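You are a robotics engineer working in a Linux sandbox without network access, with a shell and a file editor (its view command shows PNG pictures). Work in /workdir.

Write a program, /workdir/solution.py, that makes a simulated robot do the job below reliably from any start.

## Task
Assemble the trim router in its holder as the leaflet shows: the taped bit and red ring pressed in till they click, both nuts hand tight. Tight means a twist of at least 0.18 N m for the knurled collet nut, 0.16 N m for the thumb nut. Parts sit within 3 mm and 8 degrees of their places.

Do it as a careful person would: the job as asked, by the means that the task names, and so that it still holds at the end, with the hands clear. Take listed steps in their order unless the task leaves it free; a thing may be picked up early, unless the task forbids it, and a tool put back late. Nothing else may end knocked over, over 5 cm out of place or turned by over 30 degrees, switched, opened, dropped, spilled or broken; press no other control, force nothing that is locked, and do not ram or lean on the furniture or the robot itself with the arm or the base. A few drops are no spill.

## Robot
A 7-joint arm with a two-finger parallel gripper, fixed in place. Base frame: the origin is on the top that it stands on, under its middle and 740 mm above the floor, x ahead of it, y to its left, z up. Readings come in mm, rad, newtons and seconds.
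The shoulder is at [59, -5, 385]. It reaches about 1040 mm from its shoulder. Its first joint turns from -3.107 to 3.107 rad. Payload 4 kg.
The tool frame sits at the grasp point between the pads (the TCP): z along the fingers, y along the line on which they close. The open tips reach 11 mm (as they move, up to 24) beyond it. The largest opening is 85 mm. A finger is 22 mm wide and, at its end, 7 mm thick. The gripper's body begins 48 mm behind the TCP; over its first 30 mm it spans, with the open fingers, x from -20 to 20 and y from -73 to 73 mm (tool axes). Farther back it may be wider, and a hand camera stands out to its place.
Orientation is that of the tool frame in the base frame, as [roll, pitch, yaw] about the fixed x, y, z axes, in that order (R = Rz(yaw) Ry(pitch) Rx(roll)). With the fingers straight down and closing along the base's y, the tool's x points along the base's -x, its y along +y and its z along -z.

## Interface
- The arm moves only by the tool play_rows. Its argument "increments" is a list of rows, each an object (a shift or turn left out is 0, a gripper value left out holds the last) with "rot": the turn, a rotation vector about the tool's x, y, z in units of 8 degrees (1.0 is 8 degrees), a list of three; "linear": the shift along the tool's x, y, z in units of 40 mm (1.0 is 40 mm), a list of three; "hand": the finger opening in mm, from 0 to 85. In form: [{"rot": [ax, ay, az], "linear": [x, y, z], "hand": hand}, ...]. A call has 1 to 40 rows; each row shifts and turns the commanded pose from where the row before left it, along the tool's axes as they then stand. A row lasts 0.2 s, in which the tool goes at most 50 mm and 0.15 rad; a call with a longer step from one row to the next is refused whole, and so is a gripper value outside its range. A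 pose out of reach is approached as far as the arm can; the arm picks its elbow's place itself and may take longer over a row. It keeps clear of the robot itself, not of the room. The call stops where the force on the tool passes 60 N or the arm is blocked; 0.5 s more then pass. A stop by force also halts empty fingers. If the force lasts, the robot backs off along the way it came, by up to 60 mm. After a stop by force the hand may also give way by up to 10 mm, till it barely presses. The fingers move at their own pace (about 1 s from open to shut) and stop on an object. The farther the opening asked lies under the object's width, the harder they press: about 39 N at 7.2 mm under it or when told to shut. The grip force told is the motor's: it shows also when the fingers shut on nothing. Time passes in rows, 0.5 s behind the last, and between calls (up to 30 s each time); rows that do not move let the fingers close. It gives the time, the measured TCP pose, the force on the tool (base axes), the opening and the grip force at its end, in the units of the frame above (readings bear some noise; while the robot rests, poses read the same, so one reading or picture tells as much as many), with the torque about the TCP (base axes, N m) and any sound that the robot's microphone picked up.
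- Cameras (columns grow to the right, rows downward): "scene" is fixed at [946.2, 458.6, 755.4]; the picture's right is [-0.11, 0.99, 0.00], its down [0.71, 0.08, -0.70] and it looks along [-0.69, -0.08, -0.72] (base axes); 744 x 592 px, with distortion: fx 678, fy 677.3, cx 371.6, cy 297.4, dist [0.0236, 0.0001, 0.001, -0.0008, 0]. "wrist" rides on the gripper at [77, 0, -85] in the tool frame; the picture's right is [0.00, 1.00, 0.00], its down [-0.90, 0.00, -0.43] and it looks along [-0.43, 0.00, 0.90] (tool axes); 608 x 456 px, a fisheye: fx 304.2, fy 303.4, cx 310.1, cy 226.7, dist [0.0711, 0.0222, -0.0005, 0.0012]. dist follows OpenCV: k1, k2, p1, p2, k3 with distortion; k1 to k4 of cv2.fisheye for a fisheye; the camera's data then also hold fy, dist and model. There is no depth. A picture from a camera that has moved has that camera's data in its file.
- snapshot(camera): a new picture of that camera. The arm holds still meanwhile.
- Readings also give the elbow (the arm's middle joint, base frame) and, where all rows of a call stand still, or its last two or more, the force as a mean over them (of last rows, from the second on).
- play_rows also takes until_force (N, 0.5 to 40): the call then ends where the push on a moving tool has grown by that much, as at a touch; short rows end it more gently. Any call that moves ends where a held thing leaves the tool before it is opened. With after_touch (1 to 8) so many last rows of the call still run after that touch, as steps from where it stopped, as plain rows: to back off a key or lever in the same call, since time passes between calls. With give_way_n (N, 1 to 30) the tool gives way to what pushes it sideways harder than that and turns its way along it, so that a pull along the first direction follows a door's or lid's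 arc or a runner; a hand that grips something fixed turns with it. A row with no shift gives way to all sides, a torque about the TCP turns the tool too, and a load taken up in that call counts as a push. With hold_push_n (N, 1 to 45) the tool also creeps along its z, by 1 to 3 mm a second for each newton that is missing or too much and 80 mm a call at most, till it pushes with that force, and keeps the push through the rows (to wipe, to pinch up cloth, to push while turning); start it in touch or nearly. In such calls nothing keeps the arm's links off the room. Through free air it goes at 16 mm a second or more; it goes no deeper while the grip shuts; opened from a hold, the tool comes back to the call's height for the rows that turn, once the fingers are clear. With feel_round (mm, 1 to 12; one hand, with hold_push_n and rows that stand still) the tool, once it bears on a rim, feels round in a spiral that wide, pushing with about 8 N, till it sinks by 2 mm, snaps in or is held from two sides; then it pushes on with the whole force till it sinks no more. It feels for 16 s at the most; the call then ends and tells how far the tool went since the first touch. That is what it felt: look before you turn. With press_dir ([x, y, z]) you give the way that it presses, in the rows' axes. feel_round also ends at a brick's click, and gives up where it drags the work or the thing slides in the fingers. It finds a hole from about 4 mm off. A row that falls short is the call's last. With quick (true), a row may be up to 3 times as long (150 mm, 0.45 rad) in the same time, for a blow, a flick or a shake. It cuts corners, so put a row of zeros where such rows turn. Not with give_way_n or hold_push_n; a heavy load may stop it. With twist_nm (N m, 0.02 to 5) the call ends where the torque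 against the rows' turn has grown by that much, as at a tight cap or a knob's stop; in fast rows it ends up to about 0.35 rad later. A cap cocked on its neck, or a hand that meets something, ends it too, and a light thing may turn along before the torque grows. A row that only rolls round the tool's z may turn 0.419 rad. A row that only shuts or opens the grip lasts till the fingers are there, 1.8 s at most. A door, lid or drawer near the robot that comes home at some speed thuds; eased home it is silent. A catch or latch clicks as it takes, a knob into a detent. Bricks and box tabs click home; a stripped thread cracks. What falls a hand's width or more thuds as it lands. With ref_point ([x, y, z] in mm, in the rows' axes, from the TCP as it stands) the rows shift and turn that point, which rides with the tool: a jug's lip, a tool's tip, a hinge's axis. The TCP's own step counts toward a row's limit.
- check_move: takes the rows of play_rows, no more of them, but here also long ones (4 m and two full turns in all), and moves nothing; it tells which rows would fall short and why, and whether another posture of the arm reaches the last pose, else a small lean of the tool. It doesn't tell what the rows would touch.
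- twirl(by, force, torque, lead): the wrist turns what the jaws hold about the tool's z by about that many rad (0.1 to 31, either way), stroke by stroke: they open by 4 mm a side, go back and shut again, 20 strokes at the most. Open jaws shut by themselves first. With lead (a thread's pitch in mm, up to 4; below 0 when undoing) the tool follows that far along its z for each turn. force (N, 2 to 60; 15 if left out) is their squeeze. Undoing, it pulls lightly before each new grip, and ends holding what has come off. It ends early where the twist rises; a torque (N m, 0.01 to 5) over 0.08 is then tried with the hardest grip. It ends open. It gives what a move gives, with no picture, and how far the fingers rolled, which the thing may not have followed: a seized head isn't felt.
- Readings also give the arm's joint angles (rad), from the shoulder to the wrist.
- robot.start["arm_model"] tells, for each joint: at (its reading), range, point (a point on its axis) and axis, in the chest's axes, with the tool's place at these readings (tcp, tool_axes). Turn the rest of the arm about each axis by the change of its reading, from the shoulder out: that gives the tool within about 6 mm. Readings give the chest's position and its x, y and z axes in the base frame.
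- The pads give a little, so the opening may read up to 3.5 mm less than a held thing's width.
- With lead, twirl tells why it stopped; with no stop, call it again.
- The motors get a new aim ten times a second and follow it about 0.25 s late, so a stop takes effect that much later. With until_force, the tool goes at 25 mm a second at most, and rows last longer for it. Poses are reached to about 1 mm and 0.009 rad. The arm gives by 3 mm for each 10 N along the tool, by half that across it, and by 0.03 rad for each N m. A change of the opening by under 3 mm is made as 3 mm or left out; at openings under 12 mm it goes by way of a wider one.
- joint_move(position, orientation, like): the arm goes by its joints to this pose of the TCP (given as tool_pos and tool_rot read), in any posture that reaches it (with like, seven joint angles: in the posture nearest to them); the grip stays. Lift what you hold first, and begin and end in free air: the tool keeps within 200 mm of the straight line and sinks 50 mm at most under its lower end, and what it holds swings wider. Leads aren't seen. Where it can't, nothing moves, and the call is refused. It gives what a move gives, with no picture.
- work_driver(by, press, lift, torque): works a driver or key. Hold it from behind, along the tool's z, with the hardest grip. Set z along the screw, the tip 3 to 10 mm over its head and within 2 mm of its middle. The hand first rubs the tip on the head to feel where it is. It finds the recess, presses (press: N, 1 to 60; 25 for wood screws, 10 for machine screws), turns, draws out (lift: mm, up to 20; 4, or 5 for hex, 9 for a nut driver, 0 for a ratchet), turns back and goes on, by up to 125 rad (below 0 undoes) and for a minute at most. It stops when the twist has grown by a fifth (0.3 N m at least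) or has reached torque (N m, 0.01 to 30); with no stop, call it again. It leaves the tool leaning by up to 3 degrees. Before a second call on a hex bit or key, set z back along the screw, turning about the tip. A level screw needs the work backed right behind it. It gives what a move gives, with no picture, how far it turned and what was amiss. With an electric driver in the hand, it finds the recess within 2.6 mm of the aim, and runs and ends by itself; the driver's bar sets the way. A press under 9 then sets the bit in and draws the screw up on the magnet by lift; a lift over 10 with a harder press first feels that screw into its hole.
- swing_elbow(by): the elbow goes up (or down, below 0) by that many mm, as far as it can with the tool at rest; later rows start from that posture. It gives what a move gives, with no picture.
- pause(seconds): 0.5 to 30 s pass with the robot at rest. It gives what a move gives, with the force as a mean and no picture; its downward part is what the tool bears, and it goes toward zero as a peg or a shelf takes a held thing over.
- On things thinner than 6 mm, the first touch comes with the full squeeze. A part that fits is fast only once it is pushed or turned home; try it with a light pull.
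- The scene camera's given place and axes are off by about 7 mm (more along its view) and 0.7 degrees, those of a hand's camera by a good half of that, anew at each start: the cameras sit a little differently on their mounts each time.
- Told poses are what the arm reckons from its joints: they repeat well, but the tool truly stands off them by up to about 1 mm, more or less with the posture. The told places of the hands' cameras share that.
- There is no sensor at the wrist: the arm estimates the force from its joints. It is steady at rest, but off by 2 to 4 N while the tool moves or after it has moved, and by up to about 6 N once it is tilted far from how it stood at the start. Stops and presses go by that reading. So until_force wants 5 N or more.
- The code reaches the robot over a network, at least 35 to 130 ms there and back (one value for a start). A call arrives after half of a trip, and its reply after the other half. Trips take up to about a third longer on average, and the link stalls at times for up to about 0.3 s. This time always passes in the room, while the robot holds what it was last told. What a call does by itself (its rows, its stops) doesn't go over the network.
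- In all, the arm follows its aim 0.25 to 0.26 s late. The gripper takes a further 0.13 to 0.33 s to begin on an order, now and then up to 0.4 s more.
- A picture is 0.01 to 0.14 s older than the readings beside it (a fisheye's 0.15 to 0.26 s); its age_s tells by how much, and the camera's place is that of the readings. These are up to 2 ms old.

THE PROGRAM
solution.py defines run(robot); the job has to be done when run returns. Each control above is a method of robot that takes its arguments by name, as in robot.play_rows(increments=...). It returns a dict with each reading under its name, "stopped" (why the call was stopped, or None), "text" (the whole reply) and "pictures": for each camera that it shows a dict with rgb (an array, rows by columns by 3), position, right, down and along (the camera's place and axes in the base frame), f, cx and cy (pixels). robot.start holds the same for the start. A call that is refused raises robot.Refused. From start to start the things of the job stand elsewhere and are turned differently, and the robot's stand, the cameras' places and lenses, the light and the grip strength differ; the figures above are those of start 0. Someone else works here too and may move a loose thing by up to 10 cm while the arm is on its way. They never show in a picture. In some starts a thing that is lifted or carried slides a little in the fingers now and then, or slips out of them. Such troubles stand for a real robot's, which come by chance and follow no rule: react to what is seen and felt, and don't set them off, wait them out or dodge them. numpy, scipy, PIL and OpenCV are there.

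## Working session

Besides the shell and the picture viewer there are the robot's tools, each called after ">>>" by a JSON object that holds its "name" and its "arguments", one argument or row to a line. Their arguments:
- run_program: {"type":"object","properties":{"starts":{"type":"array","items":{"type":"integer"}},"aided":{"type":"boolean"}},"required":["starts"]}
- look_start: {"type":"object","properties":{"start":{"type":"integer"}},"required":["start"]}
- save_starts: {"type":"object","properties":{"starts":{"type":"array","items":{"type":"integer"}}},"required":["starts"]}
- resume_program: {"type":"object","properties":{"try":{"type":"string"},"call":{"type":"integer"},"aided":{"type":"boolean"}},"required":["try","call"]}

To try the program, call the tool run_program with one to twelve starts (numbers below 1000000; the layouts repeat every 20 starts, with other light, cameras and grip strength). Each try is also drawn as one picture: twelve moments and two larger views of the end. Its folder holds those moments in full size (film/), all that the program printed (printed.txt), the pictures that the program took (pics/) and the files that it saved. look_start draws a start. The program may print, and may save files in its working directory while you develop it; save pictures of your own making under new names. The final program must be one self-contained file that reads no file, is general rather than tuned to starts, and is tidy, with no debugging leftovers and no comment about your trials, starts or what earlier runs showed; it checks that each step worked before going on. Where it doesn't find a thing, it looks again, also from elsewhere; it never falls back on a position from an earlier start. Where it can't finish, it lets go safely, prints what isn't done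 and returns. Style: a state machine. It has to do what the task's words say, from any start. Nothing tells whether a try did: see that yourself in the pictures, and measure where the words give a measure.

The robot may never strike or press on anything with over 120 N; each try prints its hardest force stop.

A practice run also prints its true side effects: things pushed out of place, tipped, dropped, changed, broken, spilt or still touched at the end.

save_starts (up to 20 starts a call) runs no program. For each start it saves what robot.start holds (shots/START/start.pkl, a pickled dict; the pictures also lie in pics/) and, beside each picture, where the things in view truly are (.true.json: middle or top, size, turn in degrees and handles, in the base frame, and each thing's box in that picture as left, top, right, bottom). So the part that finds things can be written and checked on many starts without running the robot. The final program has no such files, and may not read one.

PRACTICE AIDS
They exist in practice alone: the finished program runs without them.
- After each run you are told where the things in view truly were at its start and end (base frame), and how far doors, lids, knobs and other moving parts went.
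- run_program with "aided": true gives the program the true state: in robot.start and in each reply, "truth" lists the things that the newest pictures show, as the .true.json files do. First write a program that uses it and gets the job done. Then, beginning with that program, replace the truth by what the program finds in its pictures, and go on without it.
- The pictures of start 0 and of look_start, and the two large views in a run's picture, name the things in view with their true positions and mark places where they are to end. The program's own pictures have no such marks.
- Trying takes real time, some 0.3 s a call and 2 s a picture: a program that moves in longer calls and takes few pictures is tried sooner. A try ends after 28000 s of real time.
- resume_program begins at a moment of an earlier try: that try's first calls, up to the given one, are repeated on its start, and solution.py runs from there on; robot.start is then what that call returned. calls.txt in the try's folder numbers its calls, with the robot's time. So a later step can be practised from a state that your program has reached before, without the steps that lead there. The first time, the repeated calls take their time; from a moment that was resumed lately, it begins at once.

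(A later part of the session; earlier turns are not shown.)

```bash
cd /workdir; cat src/e_bench.py src/f_job.py | tail -n +331; cat src/c_arm.py
```

```text
        """Opens the fingers, leaving the part at this pose, and lifts them off it."""
        self.bench.things[self.part.name] = Body(self.part.shape, pose)
        self.arm.load = None
        self.arm.set_hand(self.plan.opening)
        if self.arm.hand(raised(self.arm.pose, 30)).gap([self.body]) < 0:
            self.arm.go(self.arm.aim @ frame(-55 * Z), 25)
        self.arm.rise(max(self.body.top, self.bench.top * self.plan.final) + 15)
        if self.mate is None:
            self.todo.pop(0)

    def check_grip(self):
        """Looks at the part in the fingers and takes note if it has slid."""
        arm = self.arm
        shot, expected = arm.shot(), arm.held()
        held = best_fit([Body(expected.shape, raised(expected.pose, -z)) for z in (0, 2.5, 5, 8)],
                        [shot], (0.5, 0.3, 1.5, 0, 0.05, 0), axes=arm.pose)
        swing = norm(turn_of(inverse(expected.pose) @ held.pose))
        if held.match < self.part.match or swing > 6 * DEGREE:
            raise Setback("it has shifted in the fingers")
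        if abs(drop := expected.middle[2] - held.middle[2]) > 1.5:
            arm.load.pose = inverse(arm.pose) @ raised(expected.pose, -drop)

    def hover(self):
        """Brings the hand over the part and looks once more; the tool pose to go down to."""
        arm, plan, body = self.arm, self.plan, self.body
        others, spread = self.bench.but(self.part.name), resting_spread(self.part, body)
        tool = body.pose @ plan.approach
        above = raised(tool, body.top + 22 - arm.hand(tool, plan.opening).bottom)
        if arm.hand(above, 85).gap(others) < 5:
            arm.set_hand(max(plan.opening, 30))
        arm.travel(above, self.bench.but())
        shots = [self.close_up, arm.shot()]
        again = fit(body, shots[1:], spread, others)
        if again.match < 0.3 or norm(again.middle - body.middle) > 2.5:
            raise Setback("it has moved")
        body.pose = fit(body, shots, spread, others).pose
        arm.set_hand(plan.opening)
        arm.go(raised(body.pose @ plan.approach, above[2, 3] - tool[2, 3] - 17))
        return body.pose @ plan.approach

    def reach_down(self, tool):
        arm = self.arm
        if arm.feel(raised(tool, 3)) or arm.feel(tool):
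            if arm.pose[2, 3] - tool[2, 3] > 2.5:
                raise Setback("the fingers met something on the way down")
            arm.go(raised(arm.pose, 0.8))

    def over_part(self, tips, width, roll):
        """Brings the tool over the part on the router; the pose with its tips at this height."""
        arm, bench = self.arm, self.bench
        at = np.r_[self.body.middle[:2], tips + tip_reach(width)]
        tool = tool_pose(at, bearing(at) + roll)
        arm.travel(raised(tool, max(bench.top, self.body.top) + 22 - tips), bench.but())
        arm.set_hand(width)
        arm.go(raised(tool, self.body.top + 4 - tips))
        return tool

    # The states

    def survey(self):
        self.arm.set_hand(85)
        self.bench.survey()
        return State.FIND

    def find(self):
        """Measures where the part is and plans its next move."""
        part, bench = self.part, self.bench
        if self.disturbed and part.name in bench.things:
            bench.examine(part.name)
        self.disturbed = True
        if not (part.name in bench.things or bench.look_for(part.name, bench.last_seen[part.name])):
            raise Impasse("it is not to be seen")
        self.close_up = bench.measure(part)
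        if self.close_up is None:
            bench.lose(part.name, self.body.middle)
            raise Setback("it was not in its place")
        if bench.keep_track(self.close_up, part.name):
            raise Setback("things round it were moved")
        if self.engaged and self.plan and norm((self.body.pose - self.plan.goal)[:3, 3]) < 9:
            return State.INSPECT
        self.plan = plan_move(part, self.body, self.mate, bench.but(part.name), bench.spots)
        if self.plan is None:
            return State.MAKE_ROOM
        return State.SHOVE if self.plan.grasp is None else State.PICK

    def make_room(self):
        """The fingers can't get at the part: has the nearest loose part moved aside first."""
        things = self.bench.things
        if self.mate is None:
            raise Impasse(f"the {self.todo.pop(0).name} is in the way and can't be moved")
        gaps = {step: self.body.gap([things[step.name]], -30)
                for step in self.todo[1:] if step.name in things}
        if min(gaps.values(), default=30) > 25:
            raise Impasse("the fingers can't get at it")
        self.todo.insert(0, replace(min(gaps, key=gaps.get), mate=None))
        return State.FIND

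    def shove(self):
        arm, tool = self.arm, self.hover()
        if arm.hand(tool).bottom > self.body.top:
            arm.feel(raised(tool, -5), step=2)
            arm.push(1)
        else:
            self.reach_down(tool)
        start = arm.aim
        arm.feel(frame((self.plan.goal - self.body.pose)[:3, 3] * (1, 1, 0)) @ start, force=9)
        shift = (arm.pose - start)[:3, 3] * (1, 1, 0)
        back = frame(-4 * shift / max(norm(shift), 1))
        arm.go(back @ arm.pose)
        self.let_go(back @ frame(shift) @ self.body.pose)
        return State.FIND

    def pick(self):
        arm, part, plan, tool = self.arm, self.part, self.plan, self.hover()
        self.reach_down(tool)
        arm.set_hand(plan.width - 9)
        if not arm.grips(plan.width):
            raise Setback("the fingers missed it")
        local = inverse(arm.pose) @ tool @ inverse(plan.grasp)
        local[1, 3] -= placed(local @ plan.grasp, Z * tip_reach(plan.width))[1]
        arm.load, arm.clicks = Body(part.shape, local), 0
        self.engaged = self.fastened = False
        self.bench.lose(part.name, self.body.middle)
        arm.go(raised(arm.pose, 35), 20)
        return State.CARRY if plan.final else State.SET_DOWN

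    def set_down(self):
        """Puts the part on the table; from higher up if it was turned, as it may hang lower."""
        arm, plan = self.arm, self.plan
        turns = abs(tilt_of(plan.goal) - tilt_of(plan.start)) > 30 * DEGREE
        arm.travel(self.tool_for(25 + turns * self.part.shape.radius), self.bench.but())
        arm.feel(self.tool_for(14))
        arm.feel(self.tool_for(-4), step=2)
        self.let_go(self.plan.goal)
        return State.FIND

    def carry(self):
        arm, bench = self.arm, self.bench
        self.check_grip()
        above = self.tool_for(bench.top + 20 - self.plan.goal[2, 3])
        arm.skim(above, bench.but())
        arm.travel(above, bench.but())
        self.check_grip()
        arm.go(self.tool_for(self.part.entry + 8))
        self.check_grip()
        return State.SEAT

    def seat(self):
        """Lowers the part into its mate, feeling round in a spiral if it stands on the rim."""
        arm, part, plan = self.arm, self.part, self.plan
        goal = plan.goal
        for i in range(16):
            aside = 0.6 * np.sqrt(i) * np.array([np.cos(2.4 * i), np.sin(2.4 * i), 0])
            swing = bool(part.sides) * (0, 1.5, -1.5)[i % 3] * DEGREE
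            plan.goal = frame(aside) @ self.bench.swung(swing) @ goal
            arm.go(self.tool_for(max(self.height(), part.entry - 3) + 3 if i else part.entry + 4))
            arm.feel(self.tool_for(part.inside - 4.5), step=2)
            if self.height() < part.inside:
                self.let_go(goal)
                return State.INSPECT
        raise Setback("it does not go in")

    def inspect(self):
        """Measures how the part sits on the router and decides what it still needs."""
        part, bench = self.part, self.bench
        fastens, side = part.twist or part.press is not None, 0.4 * (self.setbacks % 3)
        height = bench.gauge(part, side)
        if height > (part.inside if fastens and not self.fastened else HOME):
            height = bench.gauge(part, side - 0.7)
        if height > (part.inside if fastens else HOME):
            raise Setback("it is not to be seen rightly in its place")
        if fastens and not (self.fastened and height < HOME):
            self.setbacks += self.fastened
            return State.TIGHTEN if part.twist else State.PRESS
        bench.fitted.append(self.todo.pop(0).name)
        self.disturbed = self.engaged = self.fastened = False
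        self.setbacks = self.moves = 0
        return State.FIND if self.todo else State.FINISH

    def press(self):
        """Presses the part with the finger tips till it clicks."""
        arm, part = self.arm, self.part
        tool = self.over_part(self.body.top, part.press, 0)
        arm.feel(raised(tool, -part.inside - 4), step=2)
        touch = arm.aim
        for _ in range(22):
            if arm.clicks or arm.force[2] > PRESS_LIMIT:
                break
            arm.push(2.2)
        self.engaged = bool(arm.clicks)
        self.fastened = self.engaged or arm.force[2] > PRESS_LIMIT
        print(f"{part.name}: " + ("clicked" if arm.clicks else f"no click at {arm.force[2]:.0f} N"))
        arm.go(raised(touch, 5), 8)
        arm.rise(max(self.bench.top, self.body.top) + 15)
        return State.INSPECT

    def tighten(self):
        """Screws the nut down. It is tight once a fresh, centred grip meets the twist at once."""
        arm, part = self.arm, self.part
        tips = placed(self.body.pose, part.pinch)[2] - part.bite
        tool, rolled, stopped = self.over_part(tips, part.width + 14, 1.0), 0.0, None
        self.engaged, twist = True, part.twist + TWIST_MARGIN
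        while rolled < 55 and not stopped:
            if arm.feel(tool_pose(tool[:3, 3] - Z * rolled / (2 * np.pi), yaw_of(arm.pose))):
                break
            stopped = arm.note(self.robot.twirl(by=12, force=15, torque=twist, lead=1.0))
            rolled += arm.reply["fingers rolled"]
        self.fastened = "torque" in (stopped or "") and rolled < 0.7
        if self.fastened:
            print(f"{part.name}: tight at {twist:.2f} N m")
        arm.rise(max(self.bench.top, self.body.top) + 15)
        return State.INSPECT

    def recover(self):
        """After a setback: gets the hand free, with what it still holds bound for the table."""
        arm, part, bench = self.arm, self.part, self.bench
        if not bench.spots:
            return State.SURVEY
        at_router = norm((arm.pose[:3, 3] - bench.axis)[:2]) < 60
        if arm.load and arm.grips(self.plan.width):
            arm.rise(bench.top + 15 if at_router else 25)
            rest = self.plan.start if self.plan.final else self.plan.goal
            back = replace(self.plan, grasp=inverse(arm.load.pose), goal=rest, final=False)
            self.plan = plan_set_down(part, Body(part.shape, rest), back, None, bench.but(),
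                                      bench.spots) or back
            return State.SET_DOWN
        lost, arm.load = arm.load and arm.held(), None
        if arm.reply["finger_force"] > 3 or arm.width < part.width:
            arm.set_hand(self.plan.opening if self.plan else arm.width)
        arm.rise(bench.top + 15 if at_router else arm.hand().bottom + 40)
        if lost and self.plan.final and norm((lost.pose - self.plan.goal)[:2, 3]) < 5:
            bench.things[part.name] = Body(part.shape, self.plan.goal)
            return State.INSPECT
        if lost:
            bench.lose(part.name, lost.middle)
        return State.FIND

    def finish(self):
        """Puts down what the hand may still hold, lifts it clear and tells how far the job got."""
        arm = self.arm
        with contextlib.suppress(Setback, self.robot.Refused):
            if arm.load and arm.grips(self.plan.width):
                arm.feel(raised(arm.pose, -arm.held().bottom - 3))
                arm.set_hand(arm.width + 12)
            arm.load = None
            arm.rise(arm.hand().bottom + 50)
        if self.todo:
            print("Not done:", ", ".join(part.name for part in self.todo if part.mate))
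        else:
            print("The router is assembled.")
        return None


def run(robot):
    Job(robot).run()


# -------------------------------------------------------------------------- arm

SHOULDER = np.array([60.0, 0.0, 385.0])
UPPER_ARM, FOREARM, HAND = 421.0, 314.5, 309.5
FULL_REACH = 722.0
MOST_BEND = 1.85
HEADROOM = 118.0
CAMERA = (77, 0, -85)


class Setback(Exception):
    """Something did not go as planned."""
    weight = 1


class Impasse(Setback):
    """A long search was in vain; it is not tried as often as other things."""
    weight = 5


class NoWay(Setback):
    """The hand did not set out, as it would not get there."""


def tool_pose(at, heading, lean=(0, 0, 0)):
    """The tool pointing down with its camera toward `heading`, then leant by a rotation vector."""
    return frame(at, lean) @ turned(Z, heading) @ turned(X, np.pi)


def bearing(point):
    return np.arctan2(point[1] - SHOULDER[1], point[0] - SHOULDER[0])


def stance_of(pose):
    """A tool pose as the wrist's bearing, radius and height, the lean about x and y, the roll."""
    wrist = placed(pose, -HAND * Z)
    axis = np.cross(-Z, pose[:3, 2])
    lean = axis * np.arctan2(norm(axis), -pose[2, 2]) / max(norm(axis), 1e-9)
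    roll = wrapped(yaw_of(frame(turn=-lean) @ pose) - bearing(wrist))
    return np.array([bearing(wrist), norm((wrist - SHOULDER)[:2]), wrist[2], *lean[:2], roll])


def pose_of(stance):
    azimuth, radius, height, *lean, roll = stance
    wrist = (SHOULDER[0] + radius * np.cos(azimuth), SHOULDER[1] + radius * np.sin(azimuth), height)
    return tool_pose(wrist, azimuth + roll, (*lean, 0)) @ frame(HAND * Z)


def wrist_bend(pose):
    """The wrist's bend, positive toward the shoulder, and its hinge, with the elbow up."""
    wrist = placed(pose, -HAND * Z) - SHOULDER
    reach, side = norm(wrist), np.cross(Z, wrist) / norm(wrist[:2])
    rise = np.arccos(min(1, (UPPER_ARM ** 2 + reach ** 2 - FOREARM ** 2) / (2 * UPPER_ARM * reach)))
    forearm = wrist - placed(turned(side, -rise), wrist * UPPER_ARM / reach)
    hinge = np.cross(forearm, pose[:3, 2])
    sine = np.copysign(norm(hinge) + 1e-9, hinge @ side)
    return np.arctan2(sine, forearm @ pose[:3, 2]), hinge / sine


def reachable(pose, least_bend=-MOST_BEND):
    """Whether the arm takes this tool pose well inside its joint ranges.

    A leaning tool must not bend the wrist backward: the way out of that winds the wrist up.
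    """
    wrist = placed(pose, -HAND * Z) - SHOULDER
    if not 249 < norm(wrist) <= FULL_REACH or norm(wrist[:2]) < 170:
        return False
    if pose[2, 2] > -np.cos(25 * DEGREE):
        least_bend = max(least_bend, 0.15)
    bend, hinge = wrist_bend(pose)
    return (least_bend < bend < MOST_BEND and abs(stance_of(pose)[5]) < 2.8
            and -hinge @ pose[:3, 1] > np.cos(2.8))


def eased(pose):
    """The pose, turned about the wrist if that would be bent too far."""
    (bend, hinge), wrist = wrist_bend(pose), placed(pose, -HAND * Z)
    return frame(wrist, hinge * min(0, MOST_BEND + 0.05 - bend)) @ frame(-wrist) @ pose


def route(poses, step=48.0, turn=0.14):
    """Poses in short steps on the straight ways from each of these poses to the next."""
    for start, goal in itertools.pairwise(poses):
        shift, swing = goal[:3, 3] - start[:3, 3], turn_of(inverse(start) @ goal)
        count = int(max(norm(shift) / step, norm(swing) / turn)) + 1
        for share in np.arange(1, count + 1) / count:
            yield frame(shift * share) @ start @ frame(turn=swing * share)


def sweep(start, goal):
    """Poses on the way from one stance to another, drawn in where the arm is too short."""
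    change = goal - start
    length = (norm(change[:3] * (max(start[1], goal[1]), 1, 1)) + HAND * norm(change[3:5])) / 40
    count = int(max(length, (abs(change[0] + change[5]) + norm(change[3:5])) / 0.13)) + 1
    stances = start + np.outer(np.arange(1, count + 1) / count, change)
    longest = np.sqrt(np.maximum((FULL_REACH + 2) ** 2 - (stances[:, 2] - SHOULDER[2]) ** 2, 0))
    stances[:, 1] = np.minimum(stances[:, 1], longest)
    return [eased(pose_of(stance)) for stance in [*stances, stances[-1]]]


class Arm:
    """Moves the tool and knows what it holds.

    `load` is a body in the tool frame, or None; `open_side` is a bearing with free air above it.
    """

    def __init__(self, robot):
        self.robot, self.mount, self.load, self.clicks = robot, np.eye(4), None, 0
        self.note(robot.start)
        self.open_side = bearing(self.pose[:3, 3])

    def note(self, reply):
        self.reply = reply
        self.pose = frame(reply["tool_pos"],
                          Rotation.from_euler("xyz", reply["tool_rot"]).as_rotvec())
        self.aim = self.pose
        self.width, self.joints = reply["gripper_width"], reply["joint angles"]
        self.force = np.array(reply.get("mean force", reply["ft_force"]))
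        self.clicks += any(sound in str(reply.get("heard")) for sound in ("snap", "click"))
        return reply["stopped"]

    def grips(self, width):
        return self.reply["finger_force"] > 8 and abs(self.width - width) < 3.5

    def hand(self, pose=None, width=None):
        return Body(hand_shape(round(self.width if width is None else width)),
                    self.pose if pose is None else pose)

    def held(self, pose=None):
        return Body(self.load.shape, (self.pose if pose is None else pose) @ self.load.pose)

    def gap(self, pose, obstacles, floor=0):
        """How much room the hand and its load have at this pose."""
        bodies = [self.hand(pose)] + ([self.held(pose)] if self.load else [])
        return min(body.gap(obstacles, floor) for body in bodies)

    def clear(self, poses, obstacles, room, floor=0):
        return all(self.gap(pose, obstacles, floor) > room for pose in route(poses, 22))

    def play(self, poses, step=48.0, **options):
        """Goes through these poses and comes to rest. Returns why it was stopped, or None.

        Rows count from the commanded pose, round which the readings scatter; `aim` follows it.
        """
        way = [self.aim, *route([self.aim, *poses], step), poses[-1]]
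        rows = [{"linear": (move[:3, 3].round(4) / 40).tolist(),
                 "rot": (turn_of(move).round(7) / (8 * DEGREE)).tolist()}
                for move in (inverse(a) @ b for a, b in itertools.pairwise(way))]
        for first in range(0, len(rows), 40):
            stopped = self.note(self.robot.play_rows(increments=rows[first:first + 40], **options))
            if stopped:
                return stopped
        miss = inverse(poses[-1]) @ self.pose
        if norm(miss[:3, 3]) < 1.6 and norm(turn_of(miss)) < 0.015:
            self.aim = poses[-1] @ frame(0.3 * miss[:3, 3], 0.3 * turn_of(miss))
        return None

    def follow(self, poses, step=48.0):
        """Goes through these poses in free air."""
        stopped = self.play(poses, step)
        miss = inverse(poses[-1]) @ self.pose
        if stopped or (self.load and self.reply["finger_force"] < 3):
            raise Setback(f"the move ended early ({stopped or 'the grip went slack'})")
        if norm(miss[:3, 3]) > 10 or norm(turn_of(miss)) > 0.08:
            raise Setback("the arm fell short")

    def go(self, goal, step=45.0):
        self.follow([goal], step)

    def cruise(self, poses, step=48.0):
        """Follows a long way. A leaning tool draws the elbow aside, so it goes in stages."""
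        leans = any(pose[2, 2] > -np.cos(32 * DEGREE) for pose in poses)
        stage = 9 if leans else len(poses)
        for first in range(0, len(poses), stage):
            self.raise_elbow(70 if leans else 140)
            self.follow(poses[first:first + stage], step)

    def raise_elbow(self, slack):
        side = np.cross(Z, placed(self.pose, -HAND * Z) - SHOULDER)
        if abs((self.reply["elbow"] - SHOULDER) @ side) > slack * norm(side):
            self.note(self.robot.swing_elbow(by=200))

    def rise(self, level):
        """Goes straight up till the hand and its load are above this level."""
        bottom = (self.held() if self.load else self.hand()).bottom
        if bottom < level:
            self.go(raised(self.aim, level - bottom), 30)

    def stance(self):
        """The present stance, with the roll counted on as the last joint counts it."""
        stance = stance_of(self.pose)
        if abs(stance[5]) > 2.5 and abs(self.joints[6]) > 1.5:
            stance[5] = self.joints[6] + wrapped(stance[5] - self.joints[6])
        return stance

    def way_to(self, goal, obstacles):
        """The lowest way to the goal that keeps well clear of the obstacles.

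        It goes straight up and down, or else at a slant, to get past something that juts out.
        """
        start, end = self.stance(), stance_of(goal)
        rooms = np.array([self.gap(pose, obstacles) - 2.5 for pose in (self.pose, goal)])
        floor = HEADROOM if norm((goal - self.pose)[:2, 3]) > 130 and not self.load else 0
        heights = [0, *np.arange(min(start[2], end[2]) + 15, 760, 15 if self.load else 30)]
        slants = ((0, 0), (0, 50), (0.12, 0), (-0.12, 0), (0, -50))
        for slant, margin, height in itertools.product(slants, (16, 8, 3), heights):
            room = np.minimum(rooms, margin)
            above = [np.r_[s[:2] + slant, max(s[2], height), s[3:]] for s in (start, end)]
            up, over, down = (sweep(*ends) for ends in itertools.pairwise([start, *above, end]))
            if (self.clear([up[-1], *over], obstacles, margin if height else min(room), floor)
                    and self.clear([self.pose, *up], obstacles, room[0])
                    and self.clear([over[-1], *down], obstacles, room[1])):
                return up + over + down
        raise NoWay("there is no clear way")

    def skim(self, goal, obstacles):
        """Carries the load low over the table toward a high goal, as far as that way is free."""
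        start, end = self.stance(), stance_of(goal)
        room = min(self.gap(self.pose, obstacles) - 2.5, 12)
        for share, lift in itertools.product(np.arange(0.8, 0.15, -0.1), (0, 12)):
            up = start + (0, 0, lift, 0, 0, 0)
            near = np.r_[up[:2] + share * (end - start)[:2], up[2:5], end[5]]
            way, above = sweep(up, near), pose_of(np.r_[near[:2], end[2], near[3:]])
            if (self.clear([way[-1], above], obstacles, 19) and all(map(reachable, way))
                    and self.clear([self.pose, pose_of(up), *way], obstacles, room)):
                return self.cruise([pose_of(up), *way], 24)
        return None

    def travel(self, goal, obstacles):
        """Goes to the goal through free air, after mending the arm's posture if need be."""
        self.raise_elbow(140)
        if abs(self.joints[4]) > np.pi / 2 or abs(self.joints[6]) > 3:
            self.unflip_wrist(obstacles)
        self.cruise(self.way_to(goal, obstacles))

    def unflip_wrist(self, obstacles):
        """Turns the wrist the right way round again, high above the bench."""
        if abs(self.joints[6]) > 2.4:
            self.play([self.aim @ turned(Z, np.copysign(1, self.joints[6]))])
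        stance = np.r_[self.open_side, 480, 690, 0, 0, stance_of(self.pose)[5]]
        self.play(self.way_to(pose_of(stance), obstacles))
        for roll in (0, 0.5, -0.5, 1, -1, 1.5, -1.5, 2, -2):
            pose = pose_of(np.r_[stance[:5], roll])
            with contextlib.suppress(self.robot.Refused):
                return self.note(self.robot.joint_move(
                    position=pose[:3, 3].tolist(),
                    orientation=Rotation.from_matrix(pose[:3, :3]).as_euler("xyz").tolist(),
                    like=[float(self.open_side), 0.42, 0, 1.39, 0, 1.33, roll]))
        return None

    def feel(self, goal, force=6.0, step=4.0):
        """Goes slowly toward the goal and tells whether it touched something on the way."""
        stopped = self.play([goal], step, until_force=force)
        if self.load and self.reply["finger_force"] < 3:
            raise Setback("the part slipped out of the fingers")
        return bool(stopped)

    def push(self, depth):
        """Sets the commanded pose deeper along the tool; the arm's give turns that into force."""
        aim = self.aim @ frame(Z * depth)
        stopped = self.note(self.robot.play_rows(increments=[{"linear": [0, 0, depth / 40]}, {}]))
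        if not stopped:
            self.aim = aim

    def set_hand(self, width):
        if abs(width - self.width) > 1:
            aim = self.aim
            self.note(self.robot.play_rows(increments=[{"hand": float(np.clip(width, 0, 85))}]))
            self.aim = aim

    def shot(self):
        picture = self.robot.snapshot(camera="wrist")["pictures"]["wrist"]
        return Shot(picture, self.mount, self.hand())
```

```bash
cd /workdir; cat src/b_seeing.py
```

```text
# ----------------------------------------------------------------------- seeing

# Colours against the table's, as log(red / green), log(green / blue) and log brightness,
# each with its spread.
PAINTS = {
    "table": ((0, 0, -0.1), (0.028, 0.036, 0.3)),
    "blue": ((-0.27, -0.26, -0.9), (0.1, 0.1, 0.5)),
    "wood": ((0.16, 0.17, -0.5), (0.04, 0.06, 0.45)),
    "brass": ((0.14, 0.5, -0.4), (0.06, 0.19, 0.5)),
    "orange": ((0.37, 0.38, -0.4), (0.09, 0.16, 0.45)),
    "red": ((0.55, 0.02, -0.5), (0.2, 0.1, 0.5)),
    "black": ((-0.04, -0.09, -1.05), (0.05, 0.08, 0.32)),
    "steel": ((-0.06, -0.115, -0.2), (0.035, 0.045, 0.33)),
}


class Shot:
    """One picture with its camera. `mount` corrects the camera's told pose."""

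    def __init__(self, picture, mount=np.eye(4), hand=None):
        self.picture, self.hand = picture, hand
        self.told = np.eye(4)
        axes = np.column_stack([picture["right"], picture["down"], picture["along"]])
        self.told[:3, :3] = Rotation.from_matrix(axes).as_matrix()
        self.told[:3, 3] = picture["position"]
        self.camera = self.told @ mount
        self.focal = np.array([picture["f"], picture.get("fy", picture["f"])])
        self.centre = np.array([picture["cx"], picture["cy"]])
        self.lens = np.array(picture.get("dist", np.zeros(5)), float)
        self.fisheye = picture.get("model") == "fisheye"
        self.rgb = cv2.GaussianBlur(picture["rgb"].astype(np.float32), (0, 0), 0.6)
        self.size = np.array(self.rgb.shape[1::-1])

    @property
    def eye(self):
        return self.camera[:3, 3]

    def project(self, points, camera=None):
        camera = self.camera if camera is None else camera
        seen = (points - camera[:3, 3]) @ camera[:3, :3]
        side, k = norm(seen[..., :2]) + 1e-9, self.lens
        if self.fisheye:
            angle = np.arctan2(side, seen[..., 2])
            bent = angle * np.polyval([k[3], k[2], k[1], k[0], 1], angle ** 2)
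        else:
            slope = side / np.maximum(seen[..., 2], 1e-3)
            bent = slope * np.polyval([k[4], k[1], k[0], 1], slope ** 2)
        return seen[..., :2] * (bent / side)[..., None] * self.focal + self.centre

    def rays(self, pixels):
        flat = (np.asarray(pixels, float) - self.centre) / self.focal
        bent, k = norm(flat) + 1e-9, self.lens
        terms = [k[3], k[2], k[1], k[0], 1] if self.fisheye else [k[4], k[1], k[0], 1]
        straight = bent
        for _ in range(8):
            straight = bent / np.polyval(terms, straight ** 2)
        angle = straight if self.fisheye else np.arctan(straight)
        seen = np.concatenate([flat * (np.sin(angle) / bent)[..., None],
                               np.cos(angle)[..., None]], axis=-1)
        return seen @ self.camera[:3, :3].T

    def point_at(self, pixels, height):
        """Where the rays of these pixels meet a level plane."""
        rays = self.rays(pixels)
        return self.eye + rays * (height - self.eye[2]) / np.minimum(rays[..., 2:], -0.05)

    def inside(self, pixels, margin=3):
        return ((pixels > margin) & (pixels < self.size - 1 - margin)).all(axis=-1)

    def pixel_size(self, point):
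        return norm(point - self.eye) / self.focal[0]

    def shows(self, points, bodies):
        """Which points lie in the picture and are hidden neither by a body nor by the hand."""
        pixels = self.project(points)
        free = self.inside(pixels)
        if self.hand is not None:
            free &= sample(self.hand_outline, pixels) < 0.5
        lengths = norm(self.eye - points)
        ways = (self.eye - points) / lengths[:, None]
        for body in bodies:
            radius = body.shape.radius
            along = np.clip(((body.middle - points) * ways).sum(axis=1), 0, lengths)
            test = free & (norm(points + ways * along[:, None] - body.middle) < radius)
            if test.any():
                first = max(0.0, along[test].min() - radius) + 2
                last = min(along[test].max() + radius, lengths[test].min())
                steps = np.r_[0.5, 1.1, np.arange(first, last, 1.2 + radius / 40)]
                trail = points[test, None] + ways[test, None] * steps[:, None]
                free[test] = body.distance(trail).min(axis=1) > -0.12
        return free

    def hand_outline(self):
        mask = np.zeros(self.size[::-1], np.uint8)
        for solid in self.hand.shape.solids[:1] + self.hand.shape.solids[5:]:
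            pixels = self.project(placed(self.hand.pose, solid.skin(12)))
            cv2.fillConvexPoly(mask, cv2.convexHull(pixels.round().astype(np.int32)), 1)
        return cv2.dilate(mask, np.ones((3, 3), np.uint8)).astype(np.float32)

    def paints(self):
        """For each paint, how likely it is at each pixel."""
        red, green, blue = np.moveaxis(np.log(cv2.GaussianBlur(self.rgb, (0, 0), 0.7) + 8), 2, 0)
        tones = np.dstack([red - green, green - blue, (red + green + blue) / 3])
        tones -= np.median(tones[::4, ::4], axis=(0, 1))
        for _ in range(2):
            plain = (np.abs(tones) < (0.05, 0.07, 0.5)).all(axis=2).astype(np.float32)
            share = cv2.blur(plain, (121, 121)) + 0.02
            tones -= cv2.blur(tones * plain[..., None], (121, 121)) / share[..., None]
        squares = np.array([(((tones - mean) / spread) ** 2).sum(axis=2)
                            for mean, spread in np.float32(list(PAINTS.values()))])
        odds = (1 + squares / 6) ** -5
        return dict(zip(PAINTS, odds / (odds.sum(axis=0) + 0.003)))

    def edge_maps(self):
        """For each of eight directions, how clearly an edge crosses it at each pixel."""
        dx, dy = (cv2.Sobel(self.rgb, cv2.CV_32F, i, 1 - i, scale=0.125) for i in (1, 0))
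        xx, xy, yy = (dx * dx).sum(axis=2), (dx * dy).sum(axis=2), (dy * dy).sum(axis=2)
        slopes = [np.sqrt(np.abs(xx * c * c + 2 * xy * c * s + yy * s * s), dtype=np.float32)
                  for c, s in ((np.cos(a), np.sin(a)) for a in np.arange(8) * np.pi / 8)]
        clear = [np.maximum(slopes[i] - 1.3 * slopes[i - 4] - 0.7, 0) for i in range(8)]
        return np.array([cv2.GaussianBlur(c / (c + 4), (0, 0), 0.7) for c in clear])


def sample(image, pixels):
    flat = np.asarray(pixels, np.float32).reshape(-1, 1, 2)
    rows = [cv2.remap(image, flat[i:i + 30000], None, cv2.INTER_LINEAR,
                      borderMode=cv2.BORDER_REPLICATE) for i in range(0, len(flat), 30000)]
    return np.concatenate(rows).reshape(np.shape(pixels)[:-1] + image.shape[2:])


class Outline:
    """The edges of a body that one picture should show, and where it does show them."""

    def __init__(self, shot, body, others=(), spacing=3.0):
        self.shot, self.body = shot, body
        points, ways = body.shape.edges(placed(inverse(body.pose), shot.eye),
                                        spacing * shot.pixel_size(body.middle))
        world = placed(body.pose, points)
        shown = shot.shows(world, [body, *others]) & (world[:, 2] > -1)
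        self.points, self.ways = points[shown], ways[shown]

    def trace(self):
        """The edge points in the picture, with the directions across them."""
        pixels = self.shot.project(placed(self.body.pose, self.points))
        along = self.shot.project(placed(self.body.pose, self.points + 0.1 * self.ways)) - pixels
        along /= norm(along)[:, None] + 1e-9
        return pixels, np.c_[-along[:, 1], along[:, 0]]

    def snap(self, reach):
        """Looks across each edge point, up to `reach` pixels, for the nearest clear edge."""
        pixels, self.across = self.trace()
        if not len(pixels):
            self.found, self.weight, self.offset = pixels, np.zeros(0), np.zeros(0)
            return
        steps = np.arange(-reach - 1, reach + 1.01, 0.25)
        line = pixels[:, None] + self.across[:, None] * steps[:, None]
        along = (self.across[:, ::-1] * [1, -1])[:, None]
        profile = sum(sample(self.shot.rgb, line + along * side) for side in (-1, 0, 1)) / 3
        slope = cv2.GaussianBlur(norm(profile[:, 4:] - profile[:, :-4]), (5, 1), 1)
        before, here, after = slope[:, :-2], slope[:, 1:-1], slope[:, 2:]
        steps = steps[3:-3]
        peaks = here * (here >= before) * (here > after)
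        best = np.arange(len(pixels)), np.argmax(peaks * np.exp(-(steps / reach) ** 2), axis=1)
        bend = np.minimum(before[best] - 2 * here[best] + after[best], -1e-6)
        self.offset = steps[best[1]] + np.clip((before - after)[best] / (2 * bend), -1, 1) / 4
        self.found = pixels + self.across * self.offset[:, None]
        self.weight = np.clip((peaks[best] - 2.5) / 12, 0, 1)

    def misses(self, pose, camera):
        """How far, in pixels, the edges found lie from those of the body at this pose."""
        pixels = self.shot.project(placed(pose, self.points), camera)
        return ((pixels - self.found) * self.across).sum(axis=1)

    def agreement(self):
        return np.sqrt(self.weight) * np.exp(-(self.offset / 0.9) ** 4)


def solve(misses, weights, spread, start, scale):
    """Robust least squares over small corrections, each with the spread that it may have."""
    free = np.flatnonzero(spread)
    change = start.copy()
    for _ in range(4):
        error = misses(change)
        nudges = np.eye(len(spread))[free] * 1e-4
        slopes = np.array([(misses(change + nudge) - error) / 1e-4 for nudge in nudges])
        trust = weights / (1 + (error / scale) ** 2) ** 2
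        prior = 1 / spread[free] ** 2
        change[free] -= np.linalg.solve((slopes * trust) @ slopes.T + np.diag(prior),
                                        (slopes * trust) @ error + prior * change[free])
    return change


def fit(body, shots, spread, others=(), axes=np.eye(4), reaches=(4, 2.5, 1.5, 1.5)):
    """The body moved so that its edges lie on those in the pictures.

    `spread` tells how far it may shift along and turn about the three `axes`.
    """
    pivot = frame(body.middle, turn_of(axes))
    local = inverse(pivot) @ body.pose
    spread, change = np.array(spread, float), np.zeros(6)
    fitted = Body(body.shape, body.pose)

    def moved(by):
        return pivot @ frame(by[:3], by[3:]) @ local

    def misses(by):
        return np.concatenate([o.misses(moved(by), o.shot.camera) for o in outlines])

    for i, reach in enumerate(reaches):
        if i % 2 == 0:
            outlines = [Outline(shot, fitted, others) for shot in shots]
        for outline in outlines:
            outline.snap(reach)
        weights = np.concatenate([outline.weight for outline in outlines])
        change = solve(misses, weights, spread, change, reach / 2)
        fitted.pose = moved(change)
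    for outline in outlines:
        outline.snap(1.5)
    agreement = np.concatenate([outline.agreement() for outline in outlines])
    fitted.match = agreement.sum() / max(len(agreement), 20 * len(shots))
    return fitted


def best_fit(bodies, shots, spread, others=(), **options):
    fits = (fit(body, shots, spread, others, **options) for body in bodies)
    return max(fits, key=lambda body: body.match)


def best_shift(outline, reach):
    """The shift in the picture, up to `reach` pixels, that lays most of an outline on edges."""
    pixels, across = outline.trace()
    if len(pixels) < 10:
        return 0.0, np.zeros(2)
    steps = np.arange(-reach, reach + 1)
    bins = np.round(np.arctan2(across[:, 1], across[:, 0]) / (np.pi / 8)).astype(int) % 8
    columns, rows = (np.clip(pixels[:, i, None].round().astype(int) + steps, 0,
                             outline.shot.size[i] - 1) for i in (0, 1))
    score = outline.shot.edge_maps[bins[:, None, None], rows[:, :, None], columns[:, None, :]]
    score = score.mean(axis=0)
    row, column = np.unravel_index(score.argmax(), score.shape)
    return score[row, column], steps[[column, row]]


def search(shape, poses, shot, reach, spread, others=(), keep=3):
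    """Tries a shape at these poses, each shifted level by up to `reach` mm; the best fit."""
    tried = []
    for pose in poses:
        body = Body(shape, pose)
        pixels = int(min(45, reach / shot.pixel_size(body.middle)) + 1)
        score, shift = best_shift(Outline(shot, body, others, spacing=5), pixels)
        middle = shot.point_at(shot.project(body.middle) + shift, body.middle[2])
        tried.append((score, Body(shape, frame(middle - body.middle) @ pose)))
    tried.sort(key=lambda entry: -entry[0])
    return best_fit([body for _, body in tried[:keep]], [shot], spread, others)


def calibrate(shots, holder, motor):
    """Finds the hand camera's true mount from views all round the motor.

    Corrects the shots and the two bodies in place and returns the mount.
    """
    bodies, loose = [holder, motor], (12, 12, 12, 0.02, 0.02, 0.03)
    outlines = []
    for shot, (i, body) in itertools.product(shots, enumerate(bodies)):
        others = [bodies[1 - i]] if body is holder else []
        outline = Outline(shot, search(body.shape, [body.pose], shot, 14, loose, others), others)
        outline.snap(1.5)
        outline.weight *= outline.body.match > 0.4
        outline.body = body
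        outlines.append(outline)
    starts = {body: body.pose for body in bodies}

    def poses(by):
        together = frame((by[6], by[7], 0), Z * by[8])
        return {holder: starts[holder] @ together,
                motor: starts[motor] @ together @ frame((by[9], by[10], 0), Z * by[11])}

    def misses(by):
        mount, now = frame(by[:3], by[3:6]), poses(by)
        return np.concatenate([o.misses(now[o.body], o.shot.told @ mount) for o in outlines])

    spread = np.array([5, 5, 8, 0.01, 0.01, 0.01, 20, 20, 0.1, 0.5, 0.5, 0.01])
    change = np.zeros(12)
    for scale in (20, 3, 1, 0.75, 0.75):
        change = solve(misses, np.concatenate([o.weight for o in outlines]), spread, change, scale)
        mount = frame(change[:3], change[3:6])
        for shot in shots:
            shot.camera = shot.told @ mount
        for body, pose in poses(change).items():
            body.pose = pose
        if scale < 5:
            outlines = [Outline(shot, body, [motor] if body is holder else [])
                        for shot in shots for body in bodies]
            for outline in outlines:
                outline.snap(1 + scale / 1.5)
    for body in bodies:
        body.match = np.concatenate([o.agreement() for o in outlines if o.body is body]).mean()
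    return mount


def in_view(body, shot, others):
    """How much of the body's coat lies in the picture with nothing else before it."""
    return shot.shows(placed(body.pose, body.shape.coat.skin[::7]), others).mean()


def paint_share(body, shots, others=()):
    """How much of what the pictures show of the body's coat has its colour."""
    skin = body.shape.coat.skin
    points = placed(body.pose, skin[::1 + len(skin) // 150])
    seen = []
    for shot in shots:
        pixels = shot.project(points[shot.shows(points, [body, *others])])
        if len(pixels):
            seen.append(sample(shot.paints[body.shape.paint], pixels))
    return np.concatenate(seen).mean() if seen else 0.0


def stencil(coat, cell):
    """A filter that answers to a body's footprint and against its surroundings."""
    count = int((coat.shape.radius + 14) / cell)
    steps = cell * np.arange(-count, count + 1)
    space = np.stack(np.meshgrid(steps, steps, steps), axis=-1) + coat.middle
    inner = (coat.distance(space).min(axis=2) < 0.7).astype(np.uint8)
    hull = cv2.fillConvexPoly(inner.copy(), cv2.convexHull(cv2.findNonZero(inner)), 1)
    away = cv2.distanceTransform(1 - hull, cv2.DIST_L2, 3) * cell
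    outer = (away > 4) & (away < 13)
    return (inner / inner.sum() - 0.8 * outer / outer.sum()).astype(np.float32)


def guesses(shape, attitude, shots, centre, reach, cell=2.5):
    """Places where the colours speak for a shape in this attitude: (score, likely poses)."""
    coat = Body(shape.coat, attitude)
    attitude = frame(-coat.middle * (1, 1, 0)) @ attitude
    level = placed(attitude, shape.face)[2]
    steps = np.arange(-reach, reach, cell)
    grid = np.dstack(np.meshgrid(centre[0] + steps, centre[1] + steps, level))
    # A toppled base shows its dark grip and its shaded underside as well as its steel.
    shaded = shape is BASE and tilt_of(attitude) > 1
    votes, views = 0.0, 0.3
    for shot in shots:
        pixels, odds = shot.project(grid), shot.paints[shape.paint] + shaded * shot.paints["black"]
        weight = shot.inside(pixels) * (1 - sample(shot.hand_outline, pixels))
        votes, views = votes + weight * sample(odds, pixels), views + weight
    evidence, mask = (votes / views).astype(np.float32), stencil(coat, cell)
    same_all_round = np.sin(tilt_of(attitude)) < 0.1 and isinstance(shape.solids[0], Round)
    count = 1 if same_all_round else int(1.5 * norm(placed(attitude, shape.skin)[:, :2]).max())
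    yaws = np.arange(count) * 2 * np.pi / count
    spins = (cv2.getRotationMatrix2D([len(mask) // 2] * 2, -yaw / DEGREE, 1) for yaw in yaws)
    scores = np.array([cv2.filter2D(evidence, -1, cv2.warpAffine(mask, spin, mask.shape))
                       for spin in spins])
    best = scores.max(axis=0)
    for _ in range(6):
        row, column = np.unravel_index(best.argmax(), best.shape)
        here, at = scores[:, row, column], grid[row, column] * (1, 1, 0)
        if best[row, column] > 0.06:
            likely = yaws[here > 0.7 * here.max()]
            yield here.max(), [frame(at, Z * yaw) @ attitude for yaw in likely]
        best[norm(grid - grid[row, column]) < shape.coat.radius] = 0


def inside(body, others):
    return any(np.mean(other.distance(body.skin) < -2) > 0.25 for other in others)


def borne(body, others, slack):
    """Whether a body lies on or at a thing that its colour tells it from."""
    bearers = [other for other in others if other.shape.paint not in (None, body.shape.paint)]
    return body.gap(bearers, floor=-30) < slack


def sightings(shape, attitudes, shots, centre, reach, others):
    """What looks like a shape within `reach` mm of a place, by its colour and then by its edges.

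    Returns bodies with their merits, the best first.
    """
    found = []
    likely = [guess for pose in attitudes for guess in guesses(shape, pose, shots, centre, reach)]
    for score, poses in sorted(likely, key=lambda guess: -guess[0]):
        if len(found) > 20 or any(merit > 1.5 * score for merit, _ in found):
            break
        guess, coat = Body(shape, poses[0]), Body(shape.coat, poses[0])
        near = [other for other in others
                if norm(other.middle - coat.middle) < other.shape.radius + 200]
        afloat = len(attitudes) > 1 and guess.bottom > 1 and not borne(guess, near, 9)
        if afloat or inside(coat, near):
            continue
        views = [shot for shot in shots if in_view(guess, shot, near) > 0.6]
        views = sorted(views, key=lambda shot: shot.pixel_size(coat.middle))[:5]
        spread = (4, 4, 2 * (guess.bottom > 16.5), 0, 0, 0.1 * (len(poses) > 1))
        for shot in views[:2]:
            body = fit(search(shape, poses, shot, 6, spread, near), views, spread, near)
            found.append((np.sqrt(body.match * score), body))
    return sorted(found, key=lambda entry: -entry[0])


def detect(shape, attitude, shots, centre, reach, others):
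    """A shape found in a known attitude within `reach` mm of a place, or None."""
    found = sightings(shape, [attitude], shots, centre, reach, others)
    return found[0][1] if found and found[0][0] > 0.38 else None


def traces(shape, shots, centre, reach, others):
    """Where a shape may have come to rest, in any attitude and on any of the others."""
    attitudes = [raised(pose, level) for pose in shape.attitudes for level in range(0, 200, 17)]
    return [body for merit, body in sightings(shape, attitudes, shots, centre, reach, others)
            if merit > 0.2]


def leaning(body, shots, others):
    """Fits of a body that is roughly in its place, but may lean any way."""
    shape, pivot = body.shape, placed(body.pose, body.shape.face)
    leans = [placed(turned(Z, 2 * np.pi * i / count), 0.035 * count * X)
             for count in (5, 10, 15, 20) for i in range(count)]
    spins = (0, 0.15, -0.15, 3, -3, np.pi) if isinstance(shape.solids[0], Slab) else (0,)
    poses = [frame(pivot, lean) @ turned(Z, spin) @ frame(-pivot) @ body.pose
             for lean in leans for spin in spins]
    poses = [raised(pose, max(0, -Body(shape, pose).bottom)) for pose in poses]
    zoom = np.clip(shape.radius / shots[0].pixel_size(pivot) / 60, 0.6, 2)
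    loose, reaches = (8, 8, 12, 0.2, 0.2, 0.15), (8 * zoom, 6 * zoom, 4 * zoom, 3, 2, 1.5)
    rough = [search(shape, poses, shot, 4 + shape.radius / 4, loose, others, 6) for shot in shots]
    return [fit(body, shots, loose, others, reaches=reaches) for body in rough]


def right_way_round(body, shots, others):
    """A nut as it was found or end for end, whichever accounts for more of the edges seen."""
    def support(body):
        outlines = [Outline(shot, body, others) for shot in shots]
        for outline in outlines:
            outline.snap(1.5)
        return sum((outline.agreement() - 0.3).sum() for outline in outlines)

    ends = [body, body.spun(body.pose[:3, 0] * np.pi)]
    return max((fit(end, shots, (1, 1, 0.5, 0, 0, 0.05), others) for end in ends), key=support)


def settle(shape, shots, place, others):
    """A shape found in close views as it came to rest, perhaps leaning on another; or None."""
    others = [other for other in others if norm(other.middle - place) < other.shape.radius + 200]
    found = traces(shape, shots, place, 30 + shape.radius / 2, others)
    starts = {round(tilt_of(body.pose)): body for body in reversed(found)}.values()
    for body in [body for start in starts for body in leaning(start, shots, others)]:
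        if not body.askew:
            body = body.levelled()
            if body.bottom < (2.5 if borne(body, others, 1.5) else 7):
                body = body.grounded()
            body = fit(body, shots, (2, 2, 2 * (body.bottom > 1), 0, 0, 0.05), others)
        if body.bottom > -3 and (borne(body, others, 4) or body.bottom < 1 and not body.askew):
            found.append(body)
    found = [body for body in found if paint_share(body, shots, others) > 0.12
             and np.mean([in_view(body, shot, others) for shot in shots]) > 0.4]
    best = max(found, key=lambda body: body.match - 0.12 * body.askew, default=None)
    if best is None or best.match < 0.36 + 0.06 * best.askew:
        return None
    return right_way_round(best, shots, others) if shape.rests is ROLLING else best


def landmarks(shots):
    """Points in space that show the same detail in two pictures."""
    sift, seen, points = cv2.SIFT_create(contrastThreshold=0.02), [], []
    for shot in shots:
        grey = cv2.normalize(shot.rgb.mean(axis=2), None, 0, 255, cv2.NORM_MINMAX, cv2.CV_8U)
        keys, looks = sift.detectAndCompute(grey, (shot.hand_outline < 0.5).astype(np.uint8))
        if len(keys) > 2:
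            seen.append((shot.eye, shot.rays([key.pt for key in keys]), looks))
    for (eye, rays, looks), (eye2, rays2, looks2) in itertools.combinations(seen, 2):
        for best, second in cv2.BFMatcher().knnMatch(looks, looks2, k=2):
            ray, ray2 = rays[best.queryIdx], rays2[best.trainIdx]
            if best.distance < 0.8 * second.distance and ray @ ray2 < np.cos(0.12):
                lengths = np.linalg.lstsq(np.c_[ray, -ray2], eye2 - eye, rcond=None)[0]
                here, there = eye + ray * lengths[0], eye2 + ray2 * lengths[1]
                if lengths.min() > 60 and norm(here - there) < 2.5:
                    points.append((here + there) / 2)
    return np.reshape(points, (-1, 3))


def find_leaflet(shots, centre):
    """The leaflet, as the leaning plane that holds most of the details seen round the centre."""
    points = landmarks(shots)
    points = points[(np.abs(points[:, 2] - 145) < 125) & (norm((points - centre)[:, :2]) > 80)]
    most, leaflet = 25, None
    for yaw in np.arange(360) * DEGREE if len(points) else ():
        along, back, up = placed(turned(Z, -yaw), points - centre).T
        foot = back - LEAFLET_SLOPE * up
        on_plane = np.abs(foot[:, None] - foot[::5]) < 4
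        on_plane = on_plane[:, on_plane.sum(axis=0).argmax()]
        on_plane &= np.abs(along - np.median(along[on_plane])) < 210
        if on_plane.sum() > most:
            # Of its two ends, the one nearer to the centre was seen well.
            middle = max(np.percentile(along[on_plane], (3, 97)) + (194, -194), key=abs)
            most = on_plane.sum()
            leaflet = frame(centre, Z * yaw) @ frame((middle, foot[on_plane].mean(), 0))
    return None if leaflet is None else Body(LEAFLET, leaflet)


def find_holder(shots):
    """The holder, found under the motor's blue housing, or None."""
    best, holder = 1.0, None
    for shot in shots:
        red, _, blue = np.moveaxis(shot.rgb / np.median(shot.rgb, axis=(0, 1)), 2, 0)
        mask = ((blue - red) / (blue + red + 0.1) > 0.3).astype(np.uint8)
        mask = cv2.morphologyEx(mask, cv2.MORPH_CLOSE, np.ones((5, 5), np.uint8))
        _, _, sizes, middles = cv2.connectedComponentsWithStats(mask)
        for size, middle in zip(sizes[1:, cv2.CC_STAT_AREA], middles[1:]):
            at = shot.point_at(middle, 65)
            if 150 < size * shot.pixel_size(at) ** 2 < 9000 and norm(at[:2]) < 900:
                poses = [frame(at * (1, 1, 0), Z * yaw) for yaw in np.arange(9) * np.pi / 18]
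                motor = Body(MOTOR, poses[0])
                body = search(HOLDER, poses, shot, 35, (30, 30, 0, 0, 0, 0.2), [motor])
                score = body.match + search(MOTOR, [body.pose], shot, 8, (10, 10, 0, 0, 0, 0)).match
                if score > best:
                    best, holder = score, body
    return holder


def turned_to_slit(collar, shots):
    """The collar turned so that its slit lies where its rim shows least colour."""
    yaws = np.arange(180) * np.pi / 90
    rim = placed(collar.pose, np.c_[27.5 * np.sin(yaws), -27.5 * np.cos(yaws), 0 * yaws + 12])
    colour = sum(sample(shot.paints[collar.shape.paint], shot.project(rim)) for shot in shots)
    smooth = sum(np.roll(colour, shift) for shift in range(-3, 4))
    return Body(collar.shape, collar.pose @ turned(Z, yaws[smooth.argmin()]), collar.match)
```

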